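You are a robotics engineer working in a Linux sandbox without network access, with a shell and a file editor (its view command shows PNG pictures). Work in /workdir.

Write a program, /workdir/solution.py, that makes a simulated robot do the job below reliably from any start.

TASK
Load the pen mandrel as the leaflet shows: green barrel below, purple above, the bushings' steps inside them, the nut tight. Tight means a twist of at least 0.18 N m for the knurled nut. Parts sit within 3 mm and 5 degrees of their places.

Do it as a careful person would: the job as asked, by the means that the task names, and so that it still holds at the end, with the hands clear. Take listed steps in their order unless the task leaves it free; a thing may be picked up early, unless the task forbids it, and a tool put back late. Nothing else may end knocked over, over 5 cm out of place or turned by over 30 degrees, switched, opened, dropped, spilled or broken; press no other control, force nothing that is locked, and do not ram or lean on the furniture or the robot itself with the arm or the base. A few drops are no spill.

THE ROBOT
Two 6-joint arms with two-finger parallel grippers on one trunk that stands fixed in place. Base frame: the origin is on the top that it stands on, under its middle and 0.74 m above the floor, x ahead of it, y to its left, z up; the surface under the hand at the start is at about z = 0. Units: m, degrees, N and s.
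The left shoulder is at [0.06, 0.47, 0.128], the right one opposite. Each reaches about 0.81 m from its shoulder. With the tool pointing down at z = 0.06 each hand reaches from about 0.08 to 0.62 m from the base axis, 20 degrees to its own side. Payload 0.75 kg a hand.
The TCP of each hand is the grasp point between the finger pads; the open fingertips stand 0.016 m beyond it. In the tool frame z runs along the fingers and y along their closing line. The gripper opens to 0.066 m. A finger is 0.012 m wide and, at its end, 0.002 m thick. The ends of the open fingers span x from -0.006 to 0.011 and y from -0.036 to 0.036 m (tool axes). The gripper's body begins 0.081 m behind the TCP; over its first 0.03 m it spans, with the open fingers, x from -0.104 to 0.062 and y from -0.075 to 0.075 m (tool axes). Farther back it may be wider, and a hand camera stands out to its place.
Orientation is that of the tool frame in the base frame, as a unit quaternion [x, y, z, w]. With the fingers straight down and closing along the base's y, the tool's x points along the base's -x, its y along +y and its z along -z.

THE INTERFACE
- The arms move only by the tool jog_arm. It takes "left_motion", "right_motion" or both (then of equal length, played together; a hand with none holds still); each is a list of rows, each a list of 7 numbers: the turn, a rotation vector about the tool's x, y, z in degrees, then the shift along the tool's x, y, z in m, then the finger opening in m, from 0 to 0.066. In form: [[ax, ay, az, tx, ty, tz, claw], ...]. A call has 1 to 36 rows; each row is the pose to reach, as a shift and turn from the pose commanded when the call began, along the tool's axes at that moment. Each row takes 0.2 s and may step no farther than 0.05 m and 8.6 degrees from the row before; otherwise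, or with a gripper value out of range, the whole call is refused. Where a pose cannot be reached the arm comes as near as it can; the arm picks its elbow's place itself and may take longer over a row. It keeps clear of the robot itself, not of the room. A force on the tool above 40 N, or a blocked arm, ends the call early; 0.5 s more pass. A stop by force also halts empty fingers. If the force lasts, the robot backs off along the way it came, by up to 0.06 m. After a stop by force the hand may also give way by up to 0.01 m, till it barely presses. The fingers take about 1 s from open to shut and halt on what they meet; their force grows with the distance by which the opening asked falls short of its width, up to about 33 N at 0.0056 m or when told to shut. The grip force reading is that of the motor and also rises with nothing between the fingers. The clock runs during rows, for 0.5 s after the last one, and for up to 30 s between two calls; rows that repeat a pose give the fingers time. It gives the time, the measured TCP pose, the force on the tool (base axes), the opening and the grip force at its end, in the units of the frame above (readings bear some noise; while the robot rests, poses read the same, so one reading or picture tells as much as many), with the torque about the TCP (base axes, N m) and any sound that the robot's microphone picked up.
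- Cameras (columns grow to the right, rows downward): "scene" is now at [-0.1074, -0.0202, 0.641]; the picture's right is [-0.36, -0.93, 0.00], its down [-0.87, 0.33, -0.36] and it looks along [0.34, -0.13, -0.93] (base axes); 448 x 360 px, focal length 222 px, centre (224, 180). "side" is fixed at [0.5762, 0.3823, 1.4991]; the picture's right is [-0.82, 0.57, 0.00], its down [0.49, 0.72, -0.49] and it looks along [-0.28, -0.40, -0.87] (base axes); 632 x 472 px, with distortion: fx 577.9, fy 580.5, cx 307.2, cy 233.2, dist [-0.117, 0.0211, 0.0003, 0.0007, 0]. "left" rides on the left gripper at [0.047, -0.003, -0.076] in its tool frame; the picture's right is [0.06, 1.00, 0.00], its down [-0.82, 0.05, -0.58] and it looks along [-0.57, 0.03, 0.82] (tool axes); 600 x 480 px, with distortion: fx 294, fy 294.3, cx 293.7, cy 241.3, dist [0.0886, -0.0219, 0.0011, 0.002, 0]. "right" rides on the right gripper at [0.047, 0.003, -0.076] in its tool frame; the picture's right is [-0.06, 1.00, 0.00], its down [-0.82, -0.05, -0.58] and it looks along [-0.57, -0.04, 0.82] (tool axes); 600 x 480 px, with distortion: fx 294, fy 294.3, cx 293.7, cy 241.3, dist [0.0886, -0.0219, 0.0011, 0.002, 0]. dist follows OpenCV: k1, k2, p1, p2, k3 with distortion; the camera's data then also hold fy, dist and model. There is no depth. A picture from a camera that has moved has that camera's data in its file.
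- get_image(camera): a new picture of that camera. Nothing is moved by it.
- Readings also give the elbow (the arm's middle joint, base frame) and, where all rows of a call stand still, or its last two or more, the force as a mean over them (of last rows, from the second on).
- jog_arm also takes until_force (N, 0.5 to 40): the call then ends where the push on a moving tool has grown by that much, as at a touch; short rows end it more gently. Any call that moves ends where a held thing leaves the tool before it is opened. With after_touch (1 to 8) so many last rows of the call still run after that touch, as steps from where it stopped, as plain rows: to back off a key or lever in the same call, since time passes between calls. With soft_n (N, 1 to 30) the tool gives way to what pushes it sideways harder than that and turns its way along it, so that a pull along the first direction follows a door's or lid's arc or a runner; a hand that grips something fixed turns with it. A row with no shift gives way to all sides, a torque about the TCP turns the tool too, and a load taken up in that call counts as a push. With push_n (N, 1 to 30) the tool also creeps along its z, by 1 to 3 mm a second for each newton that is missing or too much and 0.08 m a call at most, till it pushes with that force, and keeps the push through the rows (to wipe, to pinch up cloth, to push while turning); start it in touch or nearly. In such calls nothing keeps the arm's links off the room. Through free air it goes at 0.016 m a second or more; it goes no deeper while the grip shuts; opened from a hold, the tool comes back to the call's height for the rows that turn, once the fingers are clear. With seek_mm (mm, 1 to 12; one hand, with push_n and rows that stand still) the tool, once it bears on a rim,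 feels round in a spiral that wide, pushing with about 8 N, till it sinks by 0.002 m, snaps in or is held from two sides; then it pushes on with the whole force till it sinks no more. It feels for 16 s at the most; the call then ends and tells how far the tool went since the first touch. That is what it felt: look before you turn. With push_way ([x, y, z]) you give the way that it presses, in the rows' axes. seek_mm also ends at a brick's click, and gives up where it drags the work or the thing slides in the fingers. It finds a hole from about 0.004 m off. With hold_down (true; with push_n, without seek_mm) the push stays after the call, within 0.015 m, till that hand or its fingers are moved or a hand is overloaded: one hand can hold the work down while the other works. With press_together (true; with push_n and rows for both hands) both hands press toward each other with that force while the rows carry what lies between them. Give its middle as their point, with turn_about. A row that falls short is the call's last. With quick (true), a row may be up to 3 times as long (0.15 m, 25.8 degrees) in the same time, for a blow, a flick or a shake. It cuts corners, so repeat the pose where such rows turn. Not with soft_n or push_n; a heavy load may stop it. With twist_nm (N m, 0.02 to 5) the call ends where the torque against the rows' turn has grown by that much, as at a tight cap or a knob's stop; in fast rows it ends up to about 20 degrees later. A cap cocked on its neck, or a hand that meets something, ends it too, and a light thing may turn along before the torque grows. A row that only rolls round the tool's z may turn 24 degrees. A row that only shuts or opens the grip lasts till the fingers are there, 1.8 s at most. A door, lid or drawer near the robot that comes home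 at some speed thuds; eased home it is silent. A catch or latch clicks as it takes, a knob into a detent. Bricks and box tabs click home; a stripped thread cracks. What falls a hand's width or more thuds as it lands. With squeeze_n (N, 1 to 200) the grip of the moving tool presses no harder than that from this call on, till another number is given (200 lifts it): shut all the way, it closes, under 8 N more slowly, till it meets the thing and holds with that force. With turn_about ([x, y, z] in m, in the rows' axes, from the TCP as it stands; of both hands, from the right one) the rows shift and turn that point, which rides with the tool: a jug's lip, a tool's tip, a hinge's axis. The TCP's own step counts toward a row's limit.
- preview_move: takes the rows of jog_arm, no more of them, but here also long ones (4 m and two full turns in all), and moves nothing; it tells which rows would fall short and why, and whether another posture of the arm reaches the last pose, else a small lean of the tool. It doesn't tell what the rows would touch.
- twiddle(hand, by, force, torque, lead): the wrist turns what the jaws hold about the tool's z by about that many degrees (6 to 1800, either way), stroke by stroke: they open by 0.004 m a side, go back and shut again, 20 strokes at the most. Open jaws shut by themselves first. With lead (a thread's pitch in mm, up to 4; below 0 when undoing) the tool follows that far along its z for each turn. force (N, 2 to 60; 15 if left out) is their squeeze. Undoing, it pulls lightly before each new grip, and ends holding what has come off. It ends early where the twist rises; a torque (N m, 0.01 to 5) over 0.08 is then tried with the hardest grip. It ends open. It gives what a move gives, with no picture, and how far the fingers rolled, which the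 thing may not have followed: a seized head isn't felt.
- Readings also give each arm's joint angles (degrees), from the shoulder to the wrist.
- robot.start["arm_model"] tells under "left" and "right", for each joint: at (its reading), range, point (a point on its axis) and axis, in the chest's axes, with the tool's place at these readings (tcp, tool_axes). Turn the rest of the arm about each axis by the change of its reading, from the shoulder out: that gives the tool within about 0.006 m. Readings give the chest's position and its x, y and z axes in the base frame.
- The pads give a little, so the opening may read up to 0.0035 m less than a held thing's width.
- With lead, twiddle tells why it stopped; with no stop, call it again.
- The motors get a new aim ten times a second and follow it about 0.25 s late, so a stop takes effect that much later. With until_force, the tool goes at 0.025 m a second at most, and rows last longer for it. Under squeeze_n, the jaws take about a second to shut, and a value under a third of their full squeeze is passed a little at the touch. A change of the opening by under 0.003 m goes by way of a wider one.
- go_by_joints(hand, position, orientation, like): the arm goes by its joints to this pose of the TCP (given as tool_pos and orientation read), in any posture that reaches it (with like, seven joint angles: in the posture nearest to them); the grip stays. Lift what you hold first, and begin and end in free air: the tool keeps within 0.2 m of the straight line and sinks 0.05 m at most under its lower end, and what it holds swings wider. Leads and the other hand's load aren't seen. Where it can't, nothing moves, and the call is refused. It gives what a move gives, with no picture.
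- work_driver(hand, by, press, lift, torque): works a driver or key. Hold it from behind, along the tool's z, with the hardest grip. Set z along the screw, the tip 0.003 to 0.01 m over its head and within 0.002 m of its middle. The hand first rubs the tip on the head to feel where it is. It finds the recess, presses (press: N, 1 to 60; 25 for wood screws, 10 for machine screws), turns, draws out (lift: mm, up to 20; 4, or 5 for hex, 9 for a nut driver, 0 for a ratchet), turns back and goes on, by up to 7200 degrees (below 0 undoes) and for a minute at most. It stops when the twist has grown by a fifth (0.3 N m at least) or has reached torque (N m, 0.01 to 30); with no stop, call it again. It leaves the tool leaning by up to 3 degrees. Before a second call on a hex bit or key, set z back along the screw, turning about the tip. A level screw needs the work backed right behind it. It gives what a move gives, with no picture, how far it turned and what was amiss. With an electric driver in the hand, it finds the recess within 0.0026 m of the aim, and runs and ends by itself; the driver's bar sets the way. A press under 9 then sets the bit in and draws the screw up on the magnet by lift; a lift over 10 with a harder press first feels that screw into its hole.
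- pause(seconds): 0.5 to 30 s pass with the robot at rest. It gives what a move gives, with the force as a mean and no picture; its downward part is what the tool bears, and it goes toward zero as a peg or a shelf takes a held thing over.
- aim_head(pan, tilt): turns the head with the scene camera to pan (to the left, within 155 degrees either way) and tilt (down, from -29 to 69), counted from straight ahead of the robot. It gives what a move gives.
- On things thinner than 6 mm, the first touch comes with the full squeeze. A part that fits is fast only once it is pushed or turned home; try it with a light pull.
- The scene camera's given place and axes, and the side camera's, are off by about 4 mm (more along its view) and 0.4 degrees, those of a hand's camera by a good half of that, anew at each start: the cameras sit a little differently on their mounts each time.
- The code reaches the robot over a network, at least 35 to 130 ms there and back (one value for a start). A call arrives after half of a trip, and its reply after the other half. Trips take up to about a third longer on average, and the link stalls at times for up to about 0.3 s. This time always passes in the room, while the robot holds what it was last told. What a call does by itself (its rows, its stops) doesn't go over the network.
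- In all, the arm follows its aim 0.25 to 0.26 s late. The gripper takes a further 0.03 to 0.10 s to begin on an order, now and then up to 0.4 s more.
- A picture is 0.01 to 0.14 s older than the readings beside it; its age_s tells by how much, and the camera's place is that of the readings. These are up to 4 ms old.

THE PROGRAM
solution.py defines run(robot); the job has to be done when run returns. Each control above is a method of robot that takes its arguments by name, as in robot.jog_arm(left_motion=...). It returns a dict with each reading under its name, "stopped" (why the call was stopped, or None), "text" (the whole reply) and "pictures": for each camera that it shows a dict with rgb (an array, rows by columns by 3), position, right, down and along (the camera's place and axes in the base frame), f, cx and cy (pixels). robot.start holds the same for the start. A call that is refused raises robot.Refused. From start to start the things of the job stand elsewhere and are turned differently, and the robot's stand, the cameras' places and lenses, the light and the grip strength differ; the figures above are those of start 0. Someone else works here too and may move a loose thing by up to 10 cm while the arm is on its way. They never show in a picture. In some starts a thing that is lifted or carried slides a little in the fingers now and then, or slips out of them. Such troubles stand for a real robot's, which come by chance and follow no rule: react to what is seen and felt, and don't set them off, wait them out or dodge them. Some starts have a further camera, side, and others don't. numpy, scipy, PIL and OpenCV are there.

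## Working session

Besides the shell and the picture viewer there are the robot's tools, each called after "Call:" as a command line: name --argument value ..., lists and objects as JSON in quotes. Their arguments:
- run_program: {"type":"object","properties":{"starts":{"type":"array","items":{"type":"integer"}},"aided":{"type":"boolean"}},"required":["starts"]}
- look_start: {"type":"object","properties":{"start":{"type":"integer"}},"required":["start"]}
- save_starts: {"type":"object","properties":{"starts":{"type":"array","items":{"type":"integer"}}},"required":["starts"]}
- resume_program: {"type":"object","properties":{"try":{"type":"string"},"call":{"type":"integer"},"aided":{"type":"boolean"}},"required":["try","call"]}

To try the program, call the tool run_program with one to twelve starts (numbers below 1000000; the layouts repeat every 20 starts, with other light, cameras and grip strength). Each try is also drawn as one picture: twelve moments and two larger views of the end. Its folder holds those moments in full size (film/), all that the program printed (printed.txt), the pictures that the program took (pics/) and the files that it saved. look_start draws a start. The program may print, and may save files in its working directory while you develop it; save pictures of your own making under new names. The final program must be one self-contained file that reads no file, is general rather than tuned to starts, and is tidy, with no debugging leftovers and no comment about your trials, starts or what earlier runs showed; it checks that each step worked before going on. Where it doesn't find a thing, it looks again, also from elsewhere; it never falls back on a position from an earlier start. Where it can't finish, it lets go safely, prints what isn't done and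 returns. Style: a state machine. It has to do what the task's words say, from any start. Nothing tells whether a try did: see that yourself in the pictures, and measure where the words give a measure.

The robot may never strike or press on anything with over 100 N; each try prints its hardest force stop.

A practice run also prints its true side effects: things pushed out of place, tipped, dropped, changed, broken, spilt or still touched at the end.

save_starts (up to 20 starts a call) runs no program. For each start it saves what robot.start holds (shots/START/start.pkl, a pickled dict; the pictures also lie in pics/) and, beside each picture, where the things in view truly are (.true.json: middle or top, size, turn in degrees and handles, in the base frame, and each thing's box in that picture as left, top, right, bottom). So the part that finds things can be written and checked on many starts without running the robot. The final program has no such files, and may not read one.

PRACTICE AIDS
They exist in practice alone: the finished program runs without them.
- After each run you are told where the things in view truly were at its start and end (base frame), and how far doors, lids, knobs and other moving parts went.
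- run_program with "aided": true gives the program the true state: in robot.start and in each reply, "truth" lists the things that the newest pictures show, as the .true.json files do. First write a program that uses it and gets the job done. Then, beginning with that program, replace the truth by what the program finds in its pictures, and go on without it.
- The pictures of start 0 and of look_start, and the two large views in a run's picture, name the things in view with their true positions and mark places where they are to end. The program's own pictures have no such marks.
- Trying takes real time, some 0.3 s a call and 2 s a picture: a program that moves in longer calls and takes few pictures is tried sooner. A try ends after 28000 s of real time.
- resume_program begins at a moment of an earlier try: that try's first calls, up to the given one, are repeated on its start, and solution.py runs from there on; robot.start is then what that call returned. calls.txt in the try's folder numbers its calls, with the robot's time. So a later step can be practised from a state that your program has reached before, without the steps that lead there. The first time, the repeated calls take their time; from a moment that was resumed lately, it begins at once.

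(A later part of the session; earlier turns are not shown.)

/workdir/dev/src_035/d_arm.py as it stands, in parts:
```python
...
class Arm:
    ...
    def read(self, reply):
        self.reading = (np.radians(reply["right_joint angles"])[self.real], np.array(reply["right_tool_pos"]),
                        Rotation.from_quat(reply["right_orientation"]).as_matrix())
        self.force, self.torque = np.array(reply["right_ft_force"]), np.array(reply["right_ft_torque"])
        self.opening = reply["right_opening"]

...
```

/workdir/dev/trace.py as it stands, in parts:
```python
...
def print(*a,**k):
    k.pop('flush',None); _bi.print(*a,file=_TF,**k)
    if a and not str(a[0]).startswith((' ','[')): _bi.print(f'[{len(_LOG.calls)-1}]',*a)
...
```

```bash
cd /workdir; cat src/d_arm.py; sed -n 258,276p src/g_job.py
```

```text
# ---------------------------------------------------------------- the arm

class Trouble(Exception):
    """A step did not work."""


class Lost(Trouble):
    """The held part has left the fingers."""


class Moved(Trouble):
    """The mandrel is not where it was."""


class Arm:
    """The right arm. Its poses are the readings, corrected by what the hand camera has shown."""

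    # How far each joint trails its command; for the shoulder, per metre of reach.
    PLAY = np.radians([0.2, 1.7, 0.58, 0.17, 0.25, 0.2])
    # The likely size of the errors: joint offsets, sag, the camera's tilt, the base's tilt and height.
    ERRORS = np.append(np.radians([1.5, 1.5, 2, 2, 4] + [2] * 3 + [0.4] * 3 + [0.4] * 2), 2 * MM)
    WIDE = 0.066

    def __init__(self, robot):
        self.robot = robot
        model, chest = robot.start["arm_model"]["right"], np.array(robot.start["chest position"])
        self.real = [i for i, axis in enumerate(model["axis"]) if any(axis)]
        self.home = np.radians(model["at"])[self.real]
        self.home_tool = model["tcp"] + chest, Rotation.from_matrix(np.transpose(model["tool_axes"])).as_matrix()
        self.hinges = unit(np.array(model["axis"])[self.real])
        self.pivots = np.array(model["point"])[self.real] + chest
        self.shoulder = self.pivots[1]
        self.errors = np.zeros(len(self.ERRORS))
        self.lag = np.zeros(6)
        self.claw = self.WIDE
        self.held = None
        self.read(robot.start)
        self.mounts = []
        self.note_mount(Picture(robot.start["pictures"]["right"]))
        self.eye, self.view = self.nominal_eye, self.nominal_view

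    # Kinematics

    def forward(self, joints):
        """The tool's position and axes at these joint angles, and its twist for a turn of each joint."""
        axes, shift, hinges, pivots = np.eye(3), np.zeros(3), [], []
        for hinge, pivot, step in zip(self.hinges, self.pivots, turn(self.hinges * (joints - self.home)[:, None])):
            hinges.append(axes @ hinge)
            pivots.append(axes @ pivot + shift)
            axes, shift = axes @ step, shift + axes @ (pivot - step @ pivot)
        position = axes @ self.home_tool[0] + shift
        return position, axes @ self.home_tool[1], np.hstack([hinges, np.cross(hinges, position - pivots)]).T

    @staticmethod
    def joint_steps(jacobian, by):
        weights = np.array([0.2] * 3 + [1] * 3)
        weighted = jacobian * weights[:, None]
        return np.linalg.solve(weighted.T @ weighted + 4e-5 * np.eye(6), weighted.T @ (by * weights))

    def correction(self, joints, errors):
        """The shift and turn that take the tool from where it is read to where it is."""
        position, axes, jacobian = self.forward(joints)
        weight = -(jacobian[3:].T + np.cross(jacobian[:3].T, axes[:, 2] * -0.12))[:, 2]
        offsets = np.append(0, errors[:5])
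        offsets[[1, 2, 4]] += errors[5:8] * weight[[1, 2, 4]]
        true_position, true_axes, _ = self.forward(joints + offsets)
        tilt = turn([*errors[11:13], 0])
        true_position = self.shoulder + tilt @ (true_position - self.shoulder) + errors[13] * UP
        spin = tilt @ true_axes @ axes.T
        return true_position - spin @ position, spin

    def true_pose(self, reading, errors):
        joints, position, axes = reading
        shift, spin = self.correction(joints, errors)
        return shift + spin @ position, spin @ axes

    def read(self, reply):
        self.reading = (np.radians(reply["right_joint angles"])[self.real], np.array(reply["right_tool_pos"]),
                        Rotation.from_quat(reply["right_orientation"]).as_matrix())
        self.force, self.torque = np.array(reply["right_ft_force"]), np.array(reply["right_ft_torque"])
        self.opening = reply["right_opening"]

    @property
    def pose(self):
        return self.true_pose(self.reading, self.errors)

    @property
    def position(self):
        return self.pose[0]

    @property
    def axes(self):
        return self.pose[1]

    def outward(self, point):
        return bearing(point - self.shoulder)

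    def forearm(self, pose):
        """Points along the forearm, from the wrist to the elbow, with the tool at a pose."""
        upper, fore, hand = np.linalg.norm(np.diff([*self.pivots[[1, 2, 4]], self.home_tool[0]], axis=0), axis=1)
        wrist = pose[0] - pose[1][:, 2] * hand
        reach = np.linalg.norm(wrist - self.shoulder)
        slope = (np.arcsin((wrist - self.shoulder)[2] / reach)
                 + np.arccos(np.clip((upper ** 2 + reach ** 2 - fore ** 2) / (2 * upper * reach), -1, 1)))
        elbow = self.shoulder + upper * (heading(self.outward(wrist)) * np.cos(slope) + UP * np.sin(slope))
        return np.linspace(wrist, elbow, 20)

    def gap(self, pose, balls):
        """The least distance from the hand at a pose, or its forearm, to these balls: [x, y, z, radius]."""
        jaw = (self.claw or self.opening) / 2 / MM
        boxes = np.array([[-40, 40, 40, -220, -90], [-108, 0, 29, -140, -81], [-36, 36, 77, -95, -63],
                          [20, 72, 15, -95, -60], [-35, 30, jaw + 32, -81, -45], [-24, 20, jaw + 32, -45, -20],
                          [-15, 13, jaw + 20, -20, -2], [-8, 11, jaw + 13, -2, 7], [-4, 11, jaw + 7, 7, 16]]) * MM
        low, high = boxes[:, [0, 2, 3]] * [1, -1, 1], boxes[:, [1, 2, 4]]
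        local = ((balls[:, :3] - pose[0]) @ pose[1])[:, None]
        hand = np.linalg.norm(np.maximum(low - local, local - high).clip(0), axis=2)
        forearm = np.linalg.norm(balls[:, None, :3] - self.forearm(pose), axis=2) - 0.045
        return (np.hstack([hand, forearm]) - balls[:, 3:]).min()

    # Motion

    def play(self, position):
        return self.PLAY * [1, np.linalg.norm((position - self.shoulder)[:2]), 1, 1, 1, 1]

    def plan(self, poses):
        """Rows through these poses, each leading the joints by their play; and the lead and travel at the end."""
        joints, lag, travel, last = self.reading[0], self.lag, np.zeros(6), self.pose
        jacobian = self.forward(joints)[2]
        origin, frame = twisted(*self.reading[1:], jacobian @ lag)
        rows, turned = [], np.zeros(3)
        for pose in poses:
            steps = self.joint_steps(jacobian, twist(*last, *pose))
            joints, travel, last = joints + steps, travel * (travel * steps > 0) + steps, pose
            shift, spin = self.correction(joints, self.errors)
            aim = spin.T @ (pose[0] - shift), spin.T @ pose[1]
            *reached, jacobian = self.forward(joints)
            joints = joints + self.joint_steps(jacobian, twist(*reached, *aim))
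            lag = np.clip(lag + 8 * steps, -self.play(pose[0]), self.play(pose[0]))
            position, axes = twisted(*aim, jacobian @ lag)
            turned = rotvec_near(frame.T @ axes, turned)
            rows.append([*np.degrees(turned), *(position - origin) @ frame, self.claw])
        return np.array(rows).tolist(), lag, travel

    def path(self, poses, pace, spin=6.5):
        """Poses on straight lines through the given ones, at most pace metres and spin degrees apart."""
        steps, last = [], self.pose
        for pose in poses:
            by = twist(*last, *pose)
            count = int(max(np.linalg.norm(by[3:]) / pace, np.degrees(np.linalg.norm(by[:3])) / spin)) + 1
            steps += [twisted(*last, by * (k + 1) / count) for k in range(count)]
            last = pose
        return steps

    def call(self, control, **arguments):
        """Uses a control of the robot. Tells whether it ran to its end, and keeps the reply."""
        self.reply = control(**arguments)
        self.read(self.reply)
        if self.reply["stopped"]:
            self.lag = np.zeros(6)
        if self.held and self.opening < self.held.body.radius:
            raise Lost("the part left the fingers")
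        return not self.reply["stopped"] and "out of reach" not in self.reply["text"]

    def follow(self, poses, **options):
        """Takes the tool through these poses, one to a row. Tells whether it got to the last."""
        for first in range(0, len(poses), 30):
            part = poses[first:first + 30]
            rows, lag, travel = self.plan(part)
            if not self.call(self.robot.jog_arm, right_motion=rows, **options):
                self.lag = lag * (not self.reply["stopped"])
                return False
            play = self.play(self.position)
            short = self.joint_steps(self.forward(self.reading[0])[2], twist(*self.pose, *part[-1]))
            self.lag = np.where(np.abs(travel) > 2 * play, lag, np.clip(lag + short, -play, play))
        return True

    def move(self, *poses, pace=0.035, **options):
        return self.follow(self.path(poses, pace), **options)

    def settle(self, pose, within=0.7 * MM, tries=5):
        """Nudges the tool till it is at the pose or bears on something. Gives the distance that is left."""
        for _ in range(tries):
            off = twist(*self.pose, *pose)
            if np.linalg.norm(off * [0.05, 0.05, 0.02, 1, 1, 0.5]) < within or not self.move(pose):
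                break
            if np.linalg.norm(self.force) > 18:
                break
        return np.linalg.norm(self.position - pose[0])

    def ease(self):
        """Lifts the tool till it bears on nothing."""
        for _ in range(4):
            if self.force[2] > 11:
                self.move(raised(self.pose, 1.5 * MM))

    def stay(self, rows, **options):
        return self.call(self.robot.jog_arm, right_motion=[[0, 0, 0, 0, 0, 0, self.claw]] * rows, **options)

    def roll(self, by, rows, **options):
        """Rolls the tool clockwise about its fingers. Tells whether it got all the way."""
        motion = [[0, 0, by * (row + 1) / rows, 0, 0, 0, self.claw] for row in range(rows)]
        return self.call(self.robot.jog_arm, right_motion=motion, **options)

    def grip(self, claw, **options):
        self.claw = claw
        self.stay(3, **options)

    def in_reach(self, *poses):
        rows = self.plan(self.path(poses, 0.06, 20))[0]
        return "every row is in reach" in self.robot.preview_move(right_motion=rows[-36:])["text"]

    # The hand camera

    def note_mount(self, picture):
        """Averages where the robot believes its camera to sit on the tool."""
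        _, position, axes = self.reading
        self.mounts.append(((picture.eye - position) @ axes, axes.T @ picture.axes))
        eyes, views = zip(*self.mounts)
        self.nominal_eye = np.mean(eyes, axis=0)
        self.nominal_view = Rotation.from_matrix(np.array(views)).mean().as_matrix()

    def picture(self, data=None):
        picture = Picture(data or self.robot.get_image(camera="right")["pictures"]["right"])
        self.note_mount(picture)
        axes = picture.axes @ self.nominal_view.T
        picture.reading = self.reading = self.reading[0], picture.eye - axes @ self.nominal_eye, axes
        self.place(picture, self.errors)
        self.mask_fingers(picture)
        return picture

    def place(self, picture, errors):
        """Sets a picture's camera where these errors of the arm put it."""
        position, axes = self.true_pose(picture.reading, errors)
        axes = axes @ turn(errors[8:11])
        picture.eye, picture.axes = position + axes @ self.eye, axes @ self.view

    def finger_corners(self):
        """For each finger, in the tool frame: up its inner edge, its two tip corners, up its outer edge."""
        corners = np.array([[-15.6, 4.1, -24], [-0.7, -0.1, 16], [9.6, -0.1, 16], [12.1, 14.1, -4]]) * MM
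        corners[:, 1] += self.opening / 2
        return corners * [1, -1, 1], corners

    def mask_fingers(self, picture):
        mask = np.zeros(picture.blocked.shape, np.uint8)
        width, height = picture.size
        position, axes = self.pose
        for corners, side in zip(self.finger_corners(), (0, width)):
            inner, near_tip, far_tip, _ = picture.project(position + corners @ axes.T)
            base = near_tip + (inner - near_tip) * (height - near_tip[1]) / (inner[1] - near_tip[1])
            outline = [base, near_tip, far_tip, (side, far_tip[1] + 20), (side, height)]
            cv2.fillPoly(mask, [np.round(outline).astype(np.int32)], 1)
        picture.blocked = cv2.dilate(mask, np.ones((5, 5), np.uint8)) > 0

    def find_fingers(self, picture):
        """Learns from the fingers' outline where the camera really sits. Tells if the outline fits."""
        edges = np.vstack([line(a + (b - a) * 0.1, b + (a - b) * 0.1, 14) for corners in self.finger_corners()
                           for a, b in zip(corners, corners[1:])])
        picture.eye, picture.axes, picture.blocked = self.eye, self.view, picture.blocked & False
        shift = climb(lambda trials, width: picture.support(shifted(edges, -trials), width),
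                      np.full(3, 3 * MM), (6, 5, 4, 3, 2, 1.5))
        for reach in (4, 2, 2):
            matches = picture.match(shifted(edges, -shift), reach)
            shift = least_squares(lambda x: picture.misfit(shifted(edges, -x), matches), shift,
                                  loss="cauchy", f_scale=0.4, x_scale=MM).x
        fits = picture.agreement(shifted(edges, -shift)) > 0.6
        if fits:
            self.eye = self.eye + shift
        return fits

    def rise(self, picture):
        """How far the part that is wanted next sits above its seat; None if it isn't on the rod."""
        solid = self.seat
        edges = outline(self.kind, solid, picture.eye, [self.scene.stand()[2]])
        play = solid.body.bore - SHAFT.radius
        trials = np.array([[*(heading(self.yaw + 90)[:2] * side), lift] for side in np.linspace(-play, play, 9)
                           for lift in np.arange(-4, 16, 0.25) * MM])
        level = np.abs(edges[:, 5]) < 0.5
        merit = sum(picture.support(shifted(edges[which], trials)) for which in (level, ~level)) / 2
        return trials[merit.argmax(), 2] if merit.max() > 0.35 else None

    # The states that find things

    def find_mandrel(self):
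        """Finds the board and the stand with the head's camera."""
        for head in (None, (-40, 65), (-70, 60), (0, 60), (-30, 45), (30, 60)):
            if head:
                self.robot.aim_head(pan=head[0], tilt=head[1])
```

```bash
cd /workdir/dev; cat > tidy.py <<'E'
import ast,glob,re,collections
src=''.join(open(f).read() for f in sorted(glob.glob('/workdir/src/*.py')))
t=ast.parse(src)
for i,l in enumerate(src.splitlines(),1):
    if len(l)>120 or l!=l.rstrip(): print('line',i,len(l))
loads=collections.Counter()
for n in ast.walk(t):
    if isinstance(n,ast.Name) and isinstance(n.ctx,ast.Load): loads[n.id]+=1
    if isinstance(n,ast.Attribute) and isinstance(n.ctx,ast.Load): loads[n.attr]+=1
for n in ast.walk(t):
    if isinstance(n,(ast.FunctionDef,ast.ClassDef)) and not loads[n.name] and not n.name.startswith('__'): print('unused def',n.name)
    if isinstance(n,(ast.Import,ast.ImportFrom)):
        for a in n.names:
            if not loads[(a.asname or a.name)]: print('unused import',a.name)
    if isinstance(n,ast.Attribute) and isinstance(n.ctx,ast.Store) and not loads[n.attr]: print('unused attr',n.attr)
    if isinstance(n,ast.FunctionDef):
        L={m.id for m in ast.walk(n) if isinstance(m,ast.Name) and isinstance(m.ctx,ast.Load)}
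        for m in ast.walk(n):
            if isinstance(m,ast.Name) and isinstance(m.ctx,ast.Store) and m.id not in L and m.id!='_': print('unused local',n.name,m.id)
        for a in n.args.args:
            if a.arg not in L and a.arg!='self': print('unused arg',n.name,a.arg)
for n in t.body:
    if isinstance(n,ast.Assign):
        for m in ast.walk(n.targets[0]):
            if isinstance(m,ast.Name) and not loads[m.id]: print('unused const',m.id)
import builtins
defined=set(dir(builtins))|{m.id for m in ast.walk(t) if isinstance(m,ast.Name) and isinstance(m.ctx,ast.Store)}|{m.name for m in ast.walk(t) if isinstance(m,(ast.FunctionDef,ast.ClassDef,ast.ExceptHandler))}|{m.arg for m in ast.walk(t) if isinstance(m,ast.arg)}|{(m.asname or m.name) for m in ast.walk(t) if isinstance(m,ast.alias)}
print('undefined',{m.id for m in ast.walk(t) if isinstance(m,ast.Name)}-defined)
print(re.findall(r'.*(?:truth|open\(|\brun \d|\bstart \d|TODO|debug).*',src))
E
python tidy.py; cat ../src/a_geometry.py | head -40; cat ../src/e_scene.py
```

```text
unused def run
undefined set()
[]
"""Loads a pen mandrel with the right arm.

The arm's readings are first corrected against the hand camera. Then each part is found, picked up,
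threaded on the rod, carried down to its seat and checked, and last the nut is screwed tight.
"""
from dataclasses import dataclass, field
from itertools import islice, product

import cv2
import numpy as np
from scipy import ndimage
from scipy.optimize import least_squares, linear_sum_assignment
from scipy.spatial.transform import Rotation

UP = np.array([0.0, 0.0, 1.0])
MM = 0.001


# ---------------------------------------------------------------- geometry

def unit(v):
    return v / (np.linalg.norm(v, axis=-1, keepdims=True) + 1e-12)


def turn(rotvec):
    return Rotation.from_rotvec(rotvec).as_matrix()


def rotvec(matrix):
    return Rotation.from_matrix(matrix).as_rotvec()


def rotvec_near(matrix, other):
    """A turn's rotation vector, taken the long way round if that is nearer to another one."""
    short = rotvec(matrix)
    return min(short, short - 2 * np.pi * unit(short), key=lambda way: np.linalg.norm(way - other))


def heading(yaw):
    return np.array([np.cos(np.radians(yaw)), np.sin(np.radians(yaw)), 0.0])


# ---------------------------------------------------------------- the board and the stand

@dataclass
class Scene:
    """Where the board, the mandrel and the leaflet are, and how many parts are on their seats."""
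    board: np.ndarray
    yaw: float
    foot: np.ndarray
    leaflet: tuple = None   # how far behind the board's middle its lower edge runs, and how askew
    loaded: int = 0

    def change(self, by):
        self.board, self.foot = self.board + [*by[:2], 0], self.foot + [*by[3:5], 0]
        self.yaw += np.degrees(by[2])

    def stand(self):
        solids, foot = [], self.foot
        for body in (DISC, COLLAR, SHAFT, THREAD):
            solids.append(Solid(body, foot))
            foot = solids[-1].top
        return solids

    def seats(self):
        """Every part as it is to sit on the rod."""
        solids, top = [], self.stand()[1].top
        for kind in ORDER:
            solids.append(Solid(kind.body, top - kind.sunk * UP))
            top = solids[-1].top
        return solids

    def stack(self):
        return self.seats()[:self.loaded]

    @property
    def tip(self):
        return self.stand()[-1].top

    @property
    def across(self):
        """The heading across the board, away from the robot."""
        return self.yaw + 90 * np.sign(self.board @ heading(self.yaw + 90))

    def behind(self, distance, askew):
        """A point of the table so far behind the board's middle, and a heading that is so far off the way to it."""
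        return at_height(self.board + heading(self.across) * distance, 0), self.across + askew

    def board_points(self):
        points = grid(BOARD_LENGTH / 2 - 0.01, 0.01)
        points = points[(np.abs(points[:, 0]) > MAT_WIDTH / 2) & (np.abs(points[:, 1]) < BOARD_WIDTH / 2 - 0.005)]
        return at_height(self.board, BOARD_TOP) + points @ [heading(self.yaw), heading(self.yaw + 90)]

    def round_mat(self, eye):
        """Edges that run closely round the mat."""
        return slab_edges(self.board, self.yaw, *[MAT_WIDTH + 8 * MM] * 2, MAT_TOP, MAT_TOP, eye, 4 * MM)

    def off_middle(self, point):
        return [abs((point - self.board) @ heading(self.yaw + quarter)) for quarter in (0, 90)]

    def surrounds(self, point):
        """Whether a part could stand at this point: on the board or near it, and beside the mandrel's base."""
        along, across = self.off_middle(point)
        return max(along - BOARD_LENGTH / 2, across - BOARD_WIDTH / 2) < 0.1 and apart(point, self.foot) > DISC.radius

    def ground(self, point):
        """The height of the mandrel's base, the mat, the board or the table under a point."""
        along, across = self.off_middle(point)
        if apart(point, self.foot) < DISC.radius:
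            return MAT_TOP + DISC.length
        if max(along, across) < MAT_WIDTH / 2:
            return MAT_TOP
        return BOARD_TOP if along < BOARD_LENGTH / 2 and across < BOARD_WIDTH / 2 else 0.0

    def board_edges(self, eye):
        edges = np.vstack([slab_edges(self.board, self.yaw, BOARD_LENGTH, BOARD_WIDTH, 0, BOARD_TOP, eye, 0.012),
                           slab_edges(self.board, self.yaw, MAT_WIDTH, MAT_WIDTH, BOARD_TOP, MAT_TOP, eye, 0.005)])
        return unhidden(edges, eye, self.stand()[:1])

    def stand_edges(self, eye, others=()):
        solids = self.stand()
        return np.vstack([solid.edges(eye, [*solids[1:], *self.stack(), *others]) for solid in solids])

    def stack_edges(self, eye, others=()):
        stack = self.stack()
        return [solid.edges(eye, [*stack, self.stand()[2], *others])[::3] for solid in stack]

    def edges(self, eye):
        return np.vstack([self.board_edges(eye), self.stand_edges(eye)])


def find_disc(picture):
    """The feet of all teal patches that have the size and the outline of the mandrel's base, best first."""
    teal = ndimage.binary_opening((picture.red < -0.16) & (np.abs(picture.blue) < 0.2))
    found = []
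    for pixel, area in picture.blobs(teal, 150):
        middle = picture.on_plane(pixel, MAT_TOP + DISC.length * 0.7)
        if middle is None or not 0.3 < area / (np.pi * (DISC.radius * picture.scale(middle)) ** 2) < 1.8:
            continue
        foot = at_height(middle, MAT_TOP)
        edges = Solid(DISC, foot).edges(picture.eye)
        shift = climb(lambda trials, width: picture.support(shifted(edges, trials), width),
                      np.full(2, 8 * MM), (3, 2, 1), 240)
        found.append((picture.support(shifted(edges, shift)), foot + [*shift, 0]))
    return [foot for _, foot in sorted(found, key=lambda item: -item[0])]


def find_leaflet(picture, scene):
    """Where, behind the board, the table's wood gives way to paper."""
    picture.balance(scene.board_points())
    paper = picture.mask("steel")

    def contrast(place):
        foot, yaw = scene.behind(*place)
        half = heading(yaw + 90) * BOARD_LENGTH / 2
        strips = shifted(line(foot - half, foot + half, 80), np.outer([-7, -2, 2, 7], heading(yaw)) * MM)
        return picture.share(paper, strips[..., :3]) @ [-1, -1, 1, 1]

    return max(product(np.arange(BOARD_WIDTH / 2 + 0.01, 0.25, 2 * MM), range(-20, 21, 2)), key=contrast)


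def find_scene(picture):
    """The mandrel on its board, as a picture from afar shows them; None if it doesn't."""
    for foot in find_disc(picture):
        shifts = grid(0.03, 0.006)
        trials = []
        for yaw in range(0, 180, 2):
            edges = Scene(foot, yaw, foot).board_edges(picture.eye)
            merit = picture.support(shifted(edges, shifts), 1.5)
            trials.append((merit.max(), yaw, tuple(shifts[merit.argmax()])))
        merit, yaw, shift = max(trials)
        if merit > 0.33:
            scene = Scene(foot + [*shift, 0], yaw, foot)
            scene.leaflet = find_leaflet(picture, scene)
            return scene
    return None


def align(picture, edges_from, spread):
    """Moves a picture's camera, within about spread, till the given edges lie on the picture's."""
    edges = edges_from(picture.eye)
    edges = edges[(np.abs(picture.project(edges[:, :3]) - picture.size / 2) < picture.size * 0.6).all(axis=1)]
    widths = np.geomspace(max(2, spread[0] * picture.focal[0] * 0.8), 1.5, 10)
    by = climb(lambda trials, width: picture.support(moved(edges, trials, picture.eye), width), spread, widths)
    for reach in (4, 3, 2):
        matches = picture.match(moved(edges, by, picture.eye), reach)
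        by = least_squares(lambda x: np.append(tamed(picture.misfit(moved(edges, x, picture.eye), matches), reach / 4),
                                               x / spread), by, x_scale=spread).x
    back = turn(-by[:3])
    picture.eye, picture.axes = picture.eye - back @ by[3:], back @ picture.axes


def calibrate(arm, scene, pictures):
    """Fits the arm's errors and the scene to pictures whose cameras have been aligned with it."""
    views = []
    for picture in pictures:
        board, stand = scene.board_edges(picture.eye), scene.stand_edges(picture.eye)
        views.append((picture, board, stand, picture.match(np.vstack([board, stand]), 2.5)))
    spread = np.append(arm.ERRORS, [0.02, 0.02, 0.1, 0.02, 0.02])

    def misfit(x):
        errors, (bx, by, spin, sx, sy) = x[:-5], x[-5:]
        rows = [x / spread]
        for picture, board, stand, matches in views:
            arm.place(picture, errors)
            edges = np.vstack([moved(board, [0, 0, spin, bx, by, 0], scene.board), stand + [sx, sy, 0, 0, 0, 0]])
            rows.append(0.3 * tamed(picture.misfit(edges, matches), 2))
        return np.concatenate(rows)

    x = least_squares(misfit, np.append(arm.errors, np.zeros(5)), x_scale=spread, ftol=1e-4).x
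    arm.errors = x[:-5]
    for picture in pictures:
        arm.place(picture, arm.errors)
    scene.change(x[-5:])
```

Call:
run_program --starts '[144,145,146,147,148,149,150,151,152,153,154,155]'

```text
start 144: the program ran to its end; ended at 666 s after 544 calls; force stops 0; side effects: none; picture: runs/036_start144/film.png
truly, at the start (base frame, m): black spacer middle [0.165, -0.12, 0.024], turned 90.0 degrees; green pen barrel middle [0.235, -0.37, 0.041], turned 90.0 degrees; double bushing middle [0.165, 0.0, 0.03], turned 90.0 degrees; purple pen barrel middle [0.235, -0.09, 0.036], turned 90.0 degrees; black spacer middle [0.165, -0.34, 0.024], turned 90.0 degrees; knurled nut middle [0.2, -0.46, 0.023], turned -90.0 degrees; mandrel leaflet middle [0.424, -0.329, 0.133], turned -98.0 degrees; blue t-shirt middle [0.342, 0.233, 0.031]; mandrel stand middle [0.2, -0.23, 0.126], turned -90.0 degrees; mandrel parts board middle [0.2, -0.23, 0.013], turned -90.0 degrees; folded green t-shirt middle [0.095, 0.195, 0.031], turned -89.0 degrees
truly, at the end (base frame, m): black spacer middle [0.197, -0.225, 0.22], turned 66.0 degrees; end bushing middle [0.197, -0.225, 0.08], turned 88.0 degrees; green pen barrel middle [0.197, -0.224, 0.111], turned 123.0 degrees; double bushing middle [0.197, -0.225, 0.145], turned 62.0 degrees; purple pen barrel middle [0.197, -0.225, 0.174], turned 75.0 degrees; end bushing middle [0.197, -0.225, 0.199], turned 64.0 degrees; black spacer middle [0.197, -0.225, 0.06], turned 52.0 degrees; knurled nut middle [0.197, -0.225, 0.239], turned 27.0 degrees; mandrel stand middle [0.197, -0.225, 0.126], turned -97.0 degrees; blue t-shirt middle [0.342, 0.233, 0.031]; mandrel parts board middle [0.2,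 -0.23, 0.013], turned -90.0 degrees; mandrel leaflet middle [0.424, -0.329, 0.133], turned -98.0 degrees; folded green t-shirt middle [0.095, 0.195, 0.031], turned -89.0 degrees

start 145: the program ran to its end; ended at 692 s after 797 calls; force stops 0; side effects: none; picture: runs/036_start145/film.png
truly, at the start (base frame, m): black spacer middle [0.165, -0.12, 0.024], turned 90.0 degrees; green pen barrel middle [0.235, -0.37, 0.041], turned 90.0 degrees; double bushing middle [0.165, 0.0, 0.03], turned 90.0 degrees; purple pen barrel middle [0.235, -0.09, 0.036], turned 90.0 degrees; black spacer middle [0.165, -0.34, 0.024], turned 90.0 degrees; knurled nut middle [0.2, -0.46, 0.023], turned -90.0 degrees; mandrel leaflet middle [0.429, -0.304, 0.133], turned -82.0 degrees; blue t-shirt middle [0.342, 0.233, 0.031]; red t-shirt middle [0.668, -0.323, 0.031]; mandrel stand middle [0.2, -0.23, 0.126], turned -90.0 degrees; mandrel parts board middle [0.2, -0.23, 0.013], turned -90.0 degrees; folded green t-shirt middle [0.095, 0.195, 0.031], turned -89.0 degrees; folded green t-shirt middle [0.105, 0.199, 0.01], turned -91.0 degrees
truly, at the end (base frame, m): black spacer middle [0.202, -0.232, 0.22], turned 71.0 degrees; end bushing middle [0.202, -0.233, 0.08], turned 83.0 degrees; green pen barrel middle [0.202, -0.232, 0.111], turned 127.0 degrees; double bushing middle [0.202, -0.233, 0.145], turned 55.0 degrees; purple pen barrel middle [0.202, -0.232, 0.174], turned 79.0 degrees; end bushing middle [0.202, -0.232, 0.199], turned 70.0 degrees; black spacer middle [0.202, -0.233, 0.06], turned 83.0 degrees; knurled nut middle [0.202, -0.232, 0.239], turned 33.0 degrees; mandrel stand middle [0.202, -0.232, 0.126], turned -94.0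 degrees; blue t-shirt middle [0.342, 0.233, 0.031]; mandrel parts board middle [0.2, -0.23, 0.013], turned -90.0 degrees; mandrel leaflet middle [0.429, -0.304, 0.133], turned -82.0 degrees; folded green t-shirt middle [0.095, 0.195, 0.031], turned -89.0 degrees; folded green t-shirt middle [0.105, 0.199, 0.01], turned -91.0 degrees

start 146: the program ran to its end; ended at 688 s after 554 calls; force stops 0; side effects: none; picture: runs/036_start146/film.png
truly, at the start (base frame, m): black spacer middle [0.165, -0.12, 0.024], turned 90.0 degrees; green pen barrel middle [0.235, -0.37, 0.041], turned 90.0 degrees; double bushing middle [0.165, 0.0, 0.03], turned 90.0 degrees; purple pen barrel middle [0.235, -0.09, 0.036], turned 90.0 degrees; end bushing middle [0.165, -0.06, 0.027], turned 90.0 degrees; black spacer middle [0.165, -0.34, 0.024], turned 90.0 degrees; knurled nut middle [0.2, -0.46, 0.023], turned -90.0 degrees; mandrel leaflet middle [0.436, -0.315, 0.133], turned -97.0 degrees; blue t-shirt middle [0.342, 0.233, 0.031]; mandrel stand middle [0.2, -0.23, 0.126], turned -90.0 degrees; mandrel parts board middle [0.2, -0.23, 0.013], turned -90.0 degrees; folded green t-shirt middle [0.095, 0.195, 0.031], turned -89.0 degrees
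truly, at the end (base frame, m): black spacer middle [0.2, -0.229, 0.22], turned 72.0 degrees; end bushing middle [0.2, -0.229, 0.08], turned 130.0 degrees; green pen barrel middle [0.2, -0.228, 0.111], turned 129.0 degrees; double bushing middle [0.2, -0.229, 0.145], turned 66.0 degrees; purple pen barrel middle [0.2, -0.229, 0.174], turned 85.0 degrees; end bushing middle [0.2, -0.229, 0.199], turned 70.0 degrees; black spacer middle [0.2, -0.229, 0.06], turned 130.0 degrees; knurled nut middle [0.2, -0.229, 0.239], turned 31.0 degrees; mandrel stand middle [0.2, -0.229, 0.126], turned -92.0 degrees; mandrel parts board middle [0.2, -0.23, 0.013], turned -90.0 degrees; blue t-shirt middle [0.342, 0.233, 0.031]; mandrel leaflet middle [0.436, -0.315, 0.133], turned -97.0 degrees; folded green t-shirt middle [0.095, 0.195, 0.031], turned -89.0 degrees; folded green t-shirt middle [0.105, 0.199, 0.01], turned -91.0 degrees

start 147: the program ran to its end; ended at 639 s after 548 calls; force stops 0; side effects: none; picture: runs/036_start147/film.png
truly, at the start (base frame, m): black spacer middle [0.165, -0.12, 0.024], turned 90.0 degrees; end bushing middle [0.165, -0.4, 0.025], turned 90.0 degrees; green pen barrel middle [0.235, -0.37, 0.041], turned 90.0 degrees; double bushing middle [0.165, 0.0, 0.03], turned 90.0 degrees; purple pen barrel middle [0.235, -0.09, 0.036], turned 90.0 degrees; end bushing middle [0.165, -0.06, 0.027], turned 90.0 degrees; black spacer middle [0.165, -0.34, 0.024], turned 90.0 degrees; knurled nut middle [0.2, -0.46, 0.023], turned -90.0 degrees; mandrel leaflet middle [0.419, -0.269, 0.133], turned -91.0 degrees; blue t-shirt middle [0.342, 0.233, 0.031]; red t-shirt middle [0.668, -0.323, 0.031]; mandrel stand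 middle [0.2, -0.23, 0.126], turned -90.0 degrees; mandrel parts board middle [0.2, -0.23, 0.013], turned -90.0 degrees; folded green t-shirt middle [0.095, 0.195, 0.031], turned -89.0 degrees; folded green t-shirt middle [0.105, 0.199, 0.01], turned -91.0 degrees
truly, at the end (base frame, m): black spacer middle [0.2, -0.229, 0.22], turned 70.0 degrees; end bushing middle [0.2, -0.229, 0.08], turned 84.0 degrees; green pen barrel middle [0.201, -0.229, 0.111], turned 125.0 degrees; double bushing middle [0.2, -0.229, 0.145], turned 65.0 degrees; purple pen barrel middle [0.2, -0.228, 0.174], turned 78.0 degrees; end bushing middle [0.2, -0.229, 0.199], turned 67.0 degrees; black spacer middle [0.2, -0.229, 0.06], turned 120.0 degrees; knurled nut middle [0.2, -0.229, 0.239], turned 26.0 degrees; mandrel stand middle [0.2, -0.229, 0.126], turned -95.0 degrees; mandrel parts board middle [0.2, -0.23, 0.013], turned -90.0 degrees; blue t-shirt middle [0.342, 0.233, 0.031]; mandrel leaflet middle [0.419, -0.269, 0.133], turned -91.0 degrees; folded green t-shirt middle [0.095, 0.195, 0.031], turned -89.0 degrees; folded green t-shirt middle [0.105, 0.199, 0.01], turned -91.0 degrees

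start 148: the program ran to its end; ended at 639 s after 563 calls; force stops 0; side effects: none; picture: runs/036_start148/film.png
truly, at the start (base frame, m): green pen barrel middle [0.235, -0.37, 0.041], turned 90.0 degrees; purple pen barrel middle [0.235, -0.09, 0.036], turned 90.0 degrees; knurled nut middle [0.2, -0.46, 0.023], turned -90.0 degrees; mandrel leaflet middle [0.421, -0.331, 0.133], turned -95.0 degrees; blue t-shirt middle [0.342, 0.233, 0.031]; mandrel stand middle [0.2, -0.23, 0.126], turned -90.0 degrees; mandrel parts board middle [0.2, -0.23, 0.013], turned -90.0 degrees; folded green t-shirt middle [0.095, 0.195, 0.031], turned -89.0 degrees
truly, at the end (base frame, m): black spacer middle [0.197, -0.224, 0.22], turned 70.0 degrees; end bushing middle [0.197, -0.224, 0.08], turned 126.0 degrees; green pen barrel middle [0.197, -0.224, 0.111], turned 125.0 degrees; double bushing middle [0.197, -0.224, 0.145], turned 59.0 degrees; purple pen barrel middle [0.197, -0.224, 0.174], turned 77.0 degrees; end bushing middle [0.196, -0.224, 0.199], turned 65.0 degrees; black spacer middle [0.197, -0.224, 0.06], turned 91.0 degrees; knurled nut middle [0.196, -0.224, 0.239], turned 27.0 degrees; mandrel stand middle [0.196, -0.224, 0.126], turned -96.0 degrees; blue t-shirt middle [0.342, 0.233, 0.031]; mandrel parts board middle [0.2, -0.23, 0.013], turned -90.0 degrees; mandrel leaflet middle [0.421, -0.331, 0.133], turned -95.0 degrees; folded green t-shirt middle [0.095, 0.195, 0.031], turned -89.0 degrees

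start 149: the program ran to its end; ended at 652 s after 551 calls; force stops 0; side effects: none; picture: runs/036_start149/film.png
truly, at the start (base frame, m): black spacer middle [0.165, -0.12, 0.024], turned 90.0 degrees; green pen barrel middle [0.235, -0.37, 0.041], turned 90.0 degrees; double bushing middle [0.165, 0.0, 0.03], turned 90.0 degrees; purple pen barrel middle [0.235, -0.09, 0.036], turned 90.0 degrees; end bushing middle [0.165, -0.06, 0.027], turned 90.0 degrees; black spacer middle [0.165, -0.34, 0.024], turned 90.0 degrees; knurled nut middle [0.2, -0.46, 0.023], turned -90.0 degrees; mandrel leaflet middle [0.425, -0.275, 0.133], turned -87.0 degrees; blue t-shirt middle [0.342, 0.233, 0.031]; mandrel stand middle [0.2, -0.23, 0.126], turned -90.0 degrees; red t-shirt middle [0.668, -0.323, 0.031]; mandrel parts board middle [0.2, -0.23, 0.013], turned -90.0 degrees; folded green t-shirt middle [0.095, 0.195, 0.031], turned -89.0 degrees; folded green t-shirt middle [0.105, 0.199, 0.01], turned -91.0 degrees
truly, at the end (base frame, m): black spacer middle [0.198, -0.226, 0.22], turned 72.0 degrees; end bushing middle [0.198, -0.225, 0.08], turned 92.0 degrees; green pen barrel middle [0.197, -0.225, 0.111], turned 128.0 degrees; double bushing middle [0.198, -0.226, 0.145], turned 63.0 degrees; purple pen barrel middle [0.197, -0.225, 0.174], turned 78.0 degrees; end bushing middle [0.198, -0.226, 0.199], turned 72.0 degrees; black spacer middle [0.198, -0.225, 0.06], turned 128.0 degrees; knurled nut middle [0.198, -0.226, 0.239], turned 33.0 degrees; mandrel stand middle [0.198, -0.226, 0.126], turned -95.0 degrees; mandrel parts board middle [0.2, -0.23, 0.013], turned -90.0 degrees; blue t-shirt middle [0.342, 0.233, 0.031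]; mandrel leaflet middle [0.425, -0.275, 0.133], turned -87.0 degrees; folded green t-shirt middle [0.095, 0.195, 0.031], turned -89.0 degrees; folded green t-shirt middle [0.105, 0.199, 0.01], turned -91.0 degrees

start 150: the program ran to its end; ended at 660 s after 596 calls; force stops 0; side effects: none; picture: runs/036_start150/film.png
truly, at the start (base frame, m): black spacer middle [0.165, -0.12, 0.024], turned 90.0 degrees; end bushing middle [0.165, -0.4, 0.025], turned 90.0 degrees; green pen barrel middle [0.235, -0.37, 0.041], turned 90.0 degrees; double bushing middle [0.165, 0.0, 0.03], turned 90.0 degrees; purple pen barrel middle [0.235, -0.09, 0.036], turned 90.0 degrees; end bushing middle [0.165, -0.06, 0.027], turned 90.0 degrees; black spacer middle [0.165, -0.34, 0.024], turned 90.0 degrees; knurled nut middle [0.2, -0.46, 0.023], turned -90.0 degrees; mandrel leaflet middle [0.437, -0.287, 0.133], turned -83.0 degrees; blue t-shirt middle [0.342, 0.233, 0.031]; mandrel stand middle [0.2, -0.23, 0.126], turned -90.0 degrees; red t-shirt middle [0.668, -0.323, 0.031]; mandrel parts board middle [0.2, -0.23, 0.013], turned -90.0 degrees; folded green t-shirt middle [0.095, 0.195, 0.031], turned -89.0 degrees; folded green t-shirt middle [0.105, 0.199, 0.01], turned -91.0 degrees
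truly, at the end (base frame, m): black spacer middle [0.198, -0.227, 0.22], turned 68.0 degrees; end bushing middle [0.198, -0.227, 0.08], turned 123.0 degrees; green pen barrel middle [0.197, -0.227, 0.111], turned 123.0 degrees; double bushing middle [0.198, -0.227, 0.145], turned 61.0 degrees; purple pen barrel middle [0.198, -0.227, 0.174], turned 76.0 degrees; end bushing middle [0.198, -0.227, 0.199], turned 65.0 degrees; black spacer middle [0.198, -0.227, 0.06], turned 88.0 degrees; knurled nut middle [0.198, -0.227, 0.239], turned 28.0 degrees; mandrel stand middle [0.198, -0.227, 0.126], turned -98.0 degrees; blue t-shirt middle [0.342, 0.233, 0.031]; mandrel parts board middle [0.2, -0.23, 0.013], turned -90.0 degrees; mandrel leaflet middle [0.437, -0.287, 0.133], turned -83.0 degrees; folded green t-shirt middle [0.095, 0.195, 0.031], turned -89.0 degrees; folded green t-shirt middle [0.105, 0.199, 0.01], turned -91.0 degrees

start 151: the program ran to its end; ended at 662 s after 557 calls; force stops 0; side effects: none; picture: runs/036_start151/film.png
truly, at the start (base frame, m): green pen barrel middle [0.235, -0.37, 0.041], turned 90.0 degrees; purple pen barrel middle [0.235, -0.09, 0.036], turned 90.0 degrees; knurled nut middle [0.2, -0.46, 0.023], turned -90.0 degrees; mandrel leaflet middle [0.423, -0.319, 0.133], turned -91.0 degrees; blue t-shirt middle [0.342, 0.233, 0.031]; red t-shirt middle [0.668, -0.323, 0.031]; mandrel stand middle [0.2, -0.23, 0.126], turned -90.0 degrees; mandrel parts board middle [0.2, -0.23, 0.013], turned -90.0 degrees; folded green t-shirt middle [0.095, 0.195, 0.031], turned -89.0 degrees; folded green t-shirt middle [0.105, 0.199, 0.01], turned -91.0 degrees
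truly, at the end (base frame, m): black spacer middle [0.201, -0.231, 0.22], turned 73.0 degrees; end bushing middle [0.201, -0.23, 0.08], turned 129.0 degrees; green pen barrel middle [0.202, -0.23, 0.111], turned 128.0 degrees; double bushing middle [0.201, -0.23, 0.145], turned 69.0 degrees; purple pen barrel middle [0.201, -0.23, 0.174], turned 82.0 degrees; end bushing middle [0.201, -0.23, 0.199], turned 71.0 degrees; black spacer middle [0.201, -0.231, 0.06], turned 131.0 degrees; knurled nut middle [0.201, -0.231, 0.239], turned 31.0 degrees; mandrel stand middle [0.201, -0.231, 0.126], turned -92.0 degrees; mandrel parts board middle [0.2, -0.23, 0.013], turned -90.0 degrees; blue t-shirt middle [0.342, 0.233, 0.031]; mandrel leaflet middle [0.423, -0.319, 0.133], turned -91.0 degrees; folded green t-shirt middle [0.095, 0.195, 0.031], turned -89.0 degrees; folded green t-shirt middle [0.105, 0.199, 0.01], turned -91.0 degrees

start 152: the program ran to its end; ended at 643 s after 509 calls; force stops 0; side effects: none; picture: runs/036_start152/film.png
truly, at the start (base frame, m): black spacer middle [0.165, -0.12, 0.024], turned 90.0 degrees; end bushing middle [0.165, -0.4, 0.025], turned 90.0 degrees; green pen barrel middle [0.235, -0.37, 0.041], turned 90.0 degrees; double bushing middle [0.165, 0.0, 0.03], turned 90.0 degrees; purple pen barrel middle [0.235, -0.09, 0.036], turned 90.0 degrees; end bushing middle [0.165, -0.06, 0.027], turned 90.0 degrees; black spacer middle [0.165, -0.34, 0.024], turned 90.0 degrees; knurled nut middle [0.2, -0.46, 0.023], turned -90.0 degrees; mandrel leaflet middle [0.432, -0.263, 0.133], turned -89.0 degrees; blue t-shirt middle [0.342, 0.233, 0.031]; mandrel stand middle [0.2, -0.23, 0.126], turned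 -90.0 degrees; red t-shirt middle [0.668, -0.323, 0.031]; mandrel parts board middle [0.2, -0.23, 0.013], turned -90.0 degrees; folded green t-shirt middle [0.095, 0.195, 0.031], turned -89.0 degrees; folded green t-shirt middle [0.105, 0.199, 0.01], turned -91.0 degrees
truly, at the end (base frame, m): black spacer middle [0.203, -0.234, 0.22], turned 69.0 degrees; end bushing middle [0.203, -0.233, 0.08], turned 127.0 degrees; green pen barrel middle [0.203, -0.233, 0.111], turned 127.0 degrees; double bushing middle [0.203, -0.233, 0.145], turned 64.0 degrees; purple pen barrel middle [0.202, -0.233, 0.174], turned 78.0 degrees; end bushing middle [0.202, -0.234, 0.199], turned 47.0 degrees; black spacer middle [0.203, -0.233, 0.06], turned 128.0 degrees; knurled nut middle [0.203, -0.233, 0.239], turned 21.0 degrees; mandrel stand middle [0.203, -0.233, 0.126], turned -95.0 degrees; blue t-shirt middle [0.342, 0.233, 0.031]; mandrel parts board middle [0.2, -0.23, 0.013], turned -90.0 degrees; mandrel leaflet middle [0.432, -0.263, 0.133], turned -89.0 degrees; folded green t-shirt middle [0.095, 0.195, 0.031], turned -89.0 degrees; folded green t-shirt middle [0.105, 0.199, 0.01], turned -91.0 degrees

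start 153: the program ran to its end; ended at 598 s after 518 calls; force stops 0; side effects: none; picture: runs/036_start153/film.png
truly, at the start (base frame, m): green pen barrel middle [0.235, -0.37, 0.041], turned 90.0 degrees; purple pen barrel middle [0.235, -0.09, 0.036], turned 90.0 degrees; knurled nut middle [0.2, -0.46, 0.023], turned -90.0 degrees; mandrel leaflet middle [0.433, -0.316, 0.133], turned -81.0 degrees; blue t-shirt middle [0.342, 0.233, 0.031]; mandrel stand middle [0.2, -0.23, 0.126], turned -90.0 degrees; mandrel parts board middle [0.2, -0.23, 0.013], turned -90.0 degrees; folded green t-shirt middle [0.095, 0.195, 0.031], turned -89.0 degrees
truly, at the end (base frame, m): black spacer middle [0.2, -0.23, 0.22], turned 72.0 degrees; end bushing middle [0.2, -0.23, 0.08], turned 128.0 degrees; green pen barrel middle [0.2, -0.23, 0.111], turned 127.0 degrees; double bushing middle [0.2, -0.23, 0.145], turned 65.0 degrees; purple pen barrel middle [0.2, -0.23, 0.174], turned 81.0 degrees; end bushing middle [0.2, -0.23, 0.199], turned 60.0 degrees; black spacer middle [0.2, -0.229, 0.06], turned 86.0 degrees; knurled nut middle [0.2, -0.23, 0.239], turned 32.0 degrees; mandrel stand middle [0.2, -0.23, 0.126], turned -94.0 degrees; blue t-shirt middle [0.342, 0.233, 0.031]; mandrel parts board middle [0.2, -0.23, 0.013], turned -90.0 degrees; mandrel leaflet middle [0.433, -0.316, 0.133], turned -81.0 degrees; folded green t-shirt middle [0.095, 0.195, 0.031], turned -89.0 degrees

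start 154: the program ran to its end; ended at 913 s after 871 calls; force stops 0; side effects: none; picture: runs/036_start154/film.png
truly, at the start (base frame, m): green pen barrel middle [0.235, -0.37, 0.041], turned 90.0 degrees; purple pen barrel middle [0.235, -0.09, 0.036], turned 90.0 degrees; black spacer middle [0.165, -0.34, 0.024], turned 90.0 degrees; knurled nut middle [0.2, -0.46, 0.023], turned -90.0 degrees; mandrel leaflet middle [0.405, -0.276, 0.133], turned -86.0 degrees; blue t-shirt middle [0.342, 0.233, 0.031]; red t-shirt middle [0.668, -0.323, 0.031]; mandrel stand middle [0.2, -0.23, 0.126], turned -90.0 degrees; mandrel parts board middle [0.2, -0.23, 0.013], turned -90.0 degrees; folded green t-shirt middle [0.095, 0.195, 0.031], turned -89.0 degrees; folded green t-shirt middle [0.105, 0.199, 0.01], turned -91.0 degrees
truly, at the end (base frame, m): black spacer middle [0.199, -0.228, 0.22], turned 70.0 degrees; end bushing middle [0.199, -0.228, 0.08], turned 92.0 degrees; green pen barrel middle [0.199, -0.228, 0.111], turned 127.0 degrees; double bushing middle [0.199, -0.228, 0.145], turned 55.0 degrees; purple pen barrel middle [0.199, -0.228, 0.174], turned 89.0 degrees; end bushing middle [0.199, -0.228, 0.199], turned 65.0 degrees; black spacer middle [0.199, -0.228, 0.06], turned 129.0 degrees; knurled nut middle [0.199, -0.228, 0.239], turned 138.0 degrees; mandrel stand middle [0.199, -0.228, 0.126], turned -94.0 degrees; mandrel parts board middle [0.2, -0.23, 0.013], turned -90.0 degrees; blue t-shirt middle [0.342, 0.233, 0.031]; mandrel leaflet middle [0.405, -0.276, 0.133], turned -86.0 degrees; folded green t-shirt middle [0.095, 0.195, 0.031], turned -89.0 degrees; folded green t-shirt middle [0.105, 0.199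, 0.01], turned -91.0 degrees
[446] the part left the fingers

start 155: the program ran to its end; ended at 807 s after 693 calls; force stops 0; side effects: none; picture: runs/036_start155/film.png
truly, at the start (base frame, m): black spacer middle [0.165, -0.12, 0.024], turned 90.0 degrees; end bushing middle [0.165, -0.4, 0.025], turned 90.0 degrees; green pen barrel middle [0.235, -0.37, 0.041], turned 90.0 degrees; double bushing middle [0.165, 0.0, 0.03], turned 90.0 degrees; purple pen barrel middle [0.235, -0.09, 0.036], turned 90.0 degrees; end bushing middle [0.165, -0.06, 0.027], turned 90.0 degrees; black spacer middle [0.165, -0.34, 0.024], turned 90.0 degrees; knurled nut middle [0.2, -0.46, 0.023], turned -90.0 degrees; mandrel leaflet middle [0.442, -0.3, 0.133], turned -96.0 degrees; blue t-shirt middle [0.342, 0.233, 0.031]; mandrel stand middle [0.2, -0.23, 0.126], turned -90.0 degrees; red t-shirt middle [0.668, -0.323, 0.031]; mandrel parts board middle [0.2, -0.23, 0.013], turned -90.0 degrees; folded green t-shirt middle [0.095, 0.195, 0.031], turned -89.0 degrees; folded green t-shirt middle [0.105, 0.199, 0.01], turned -91.0 degrees
truly, at the end (base frame, m): black spacer middle [0.197, -0.225, 0.22], turned 67.0 degrees; end bushing middle [0.197, -0.225, 0.08], turned 123.0 degrees; green pen barrel middle [0.197, -0.224, 0.111], turned 122.0 degrees; double bushing middle [0.197, -0.224, 0.145], turned 64.0 degrees; purple pen barrel middle [0.197, -0.224, 0.174], turned 83.0 degrees; end bushing middle [0.197, -0.225, 0.199], turned 64.0 degrees; black spacer middle [0.197, -0.225, 0.06], turned 87.0 degrees; knurled nut middle [0.197, -0.224, 0.239], turned 13.0 degrees; mandrel stand middle [0.197, -0.224, 0.126], turned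 -98.0 degrees; mandrel parts board middle [0.2, -0.23, 0.013], turned -90.0 degrees; blue t-shirt middle [0.342, 0.233, 0.031]; mandrel leaflet middle [0.442, -0.3, 0.133], turned -96.0 degrees; folded green t-shirt middle [0.095, 0.195, 0.031], turned -89.0 degrees; folded green t-shirt middle [0.105, 0.199, 0.01], turned -91.0 degrees
[405] the part left the fingers
```

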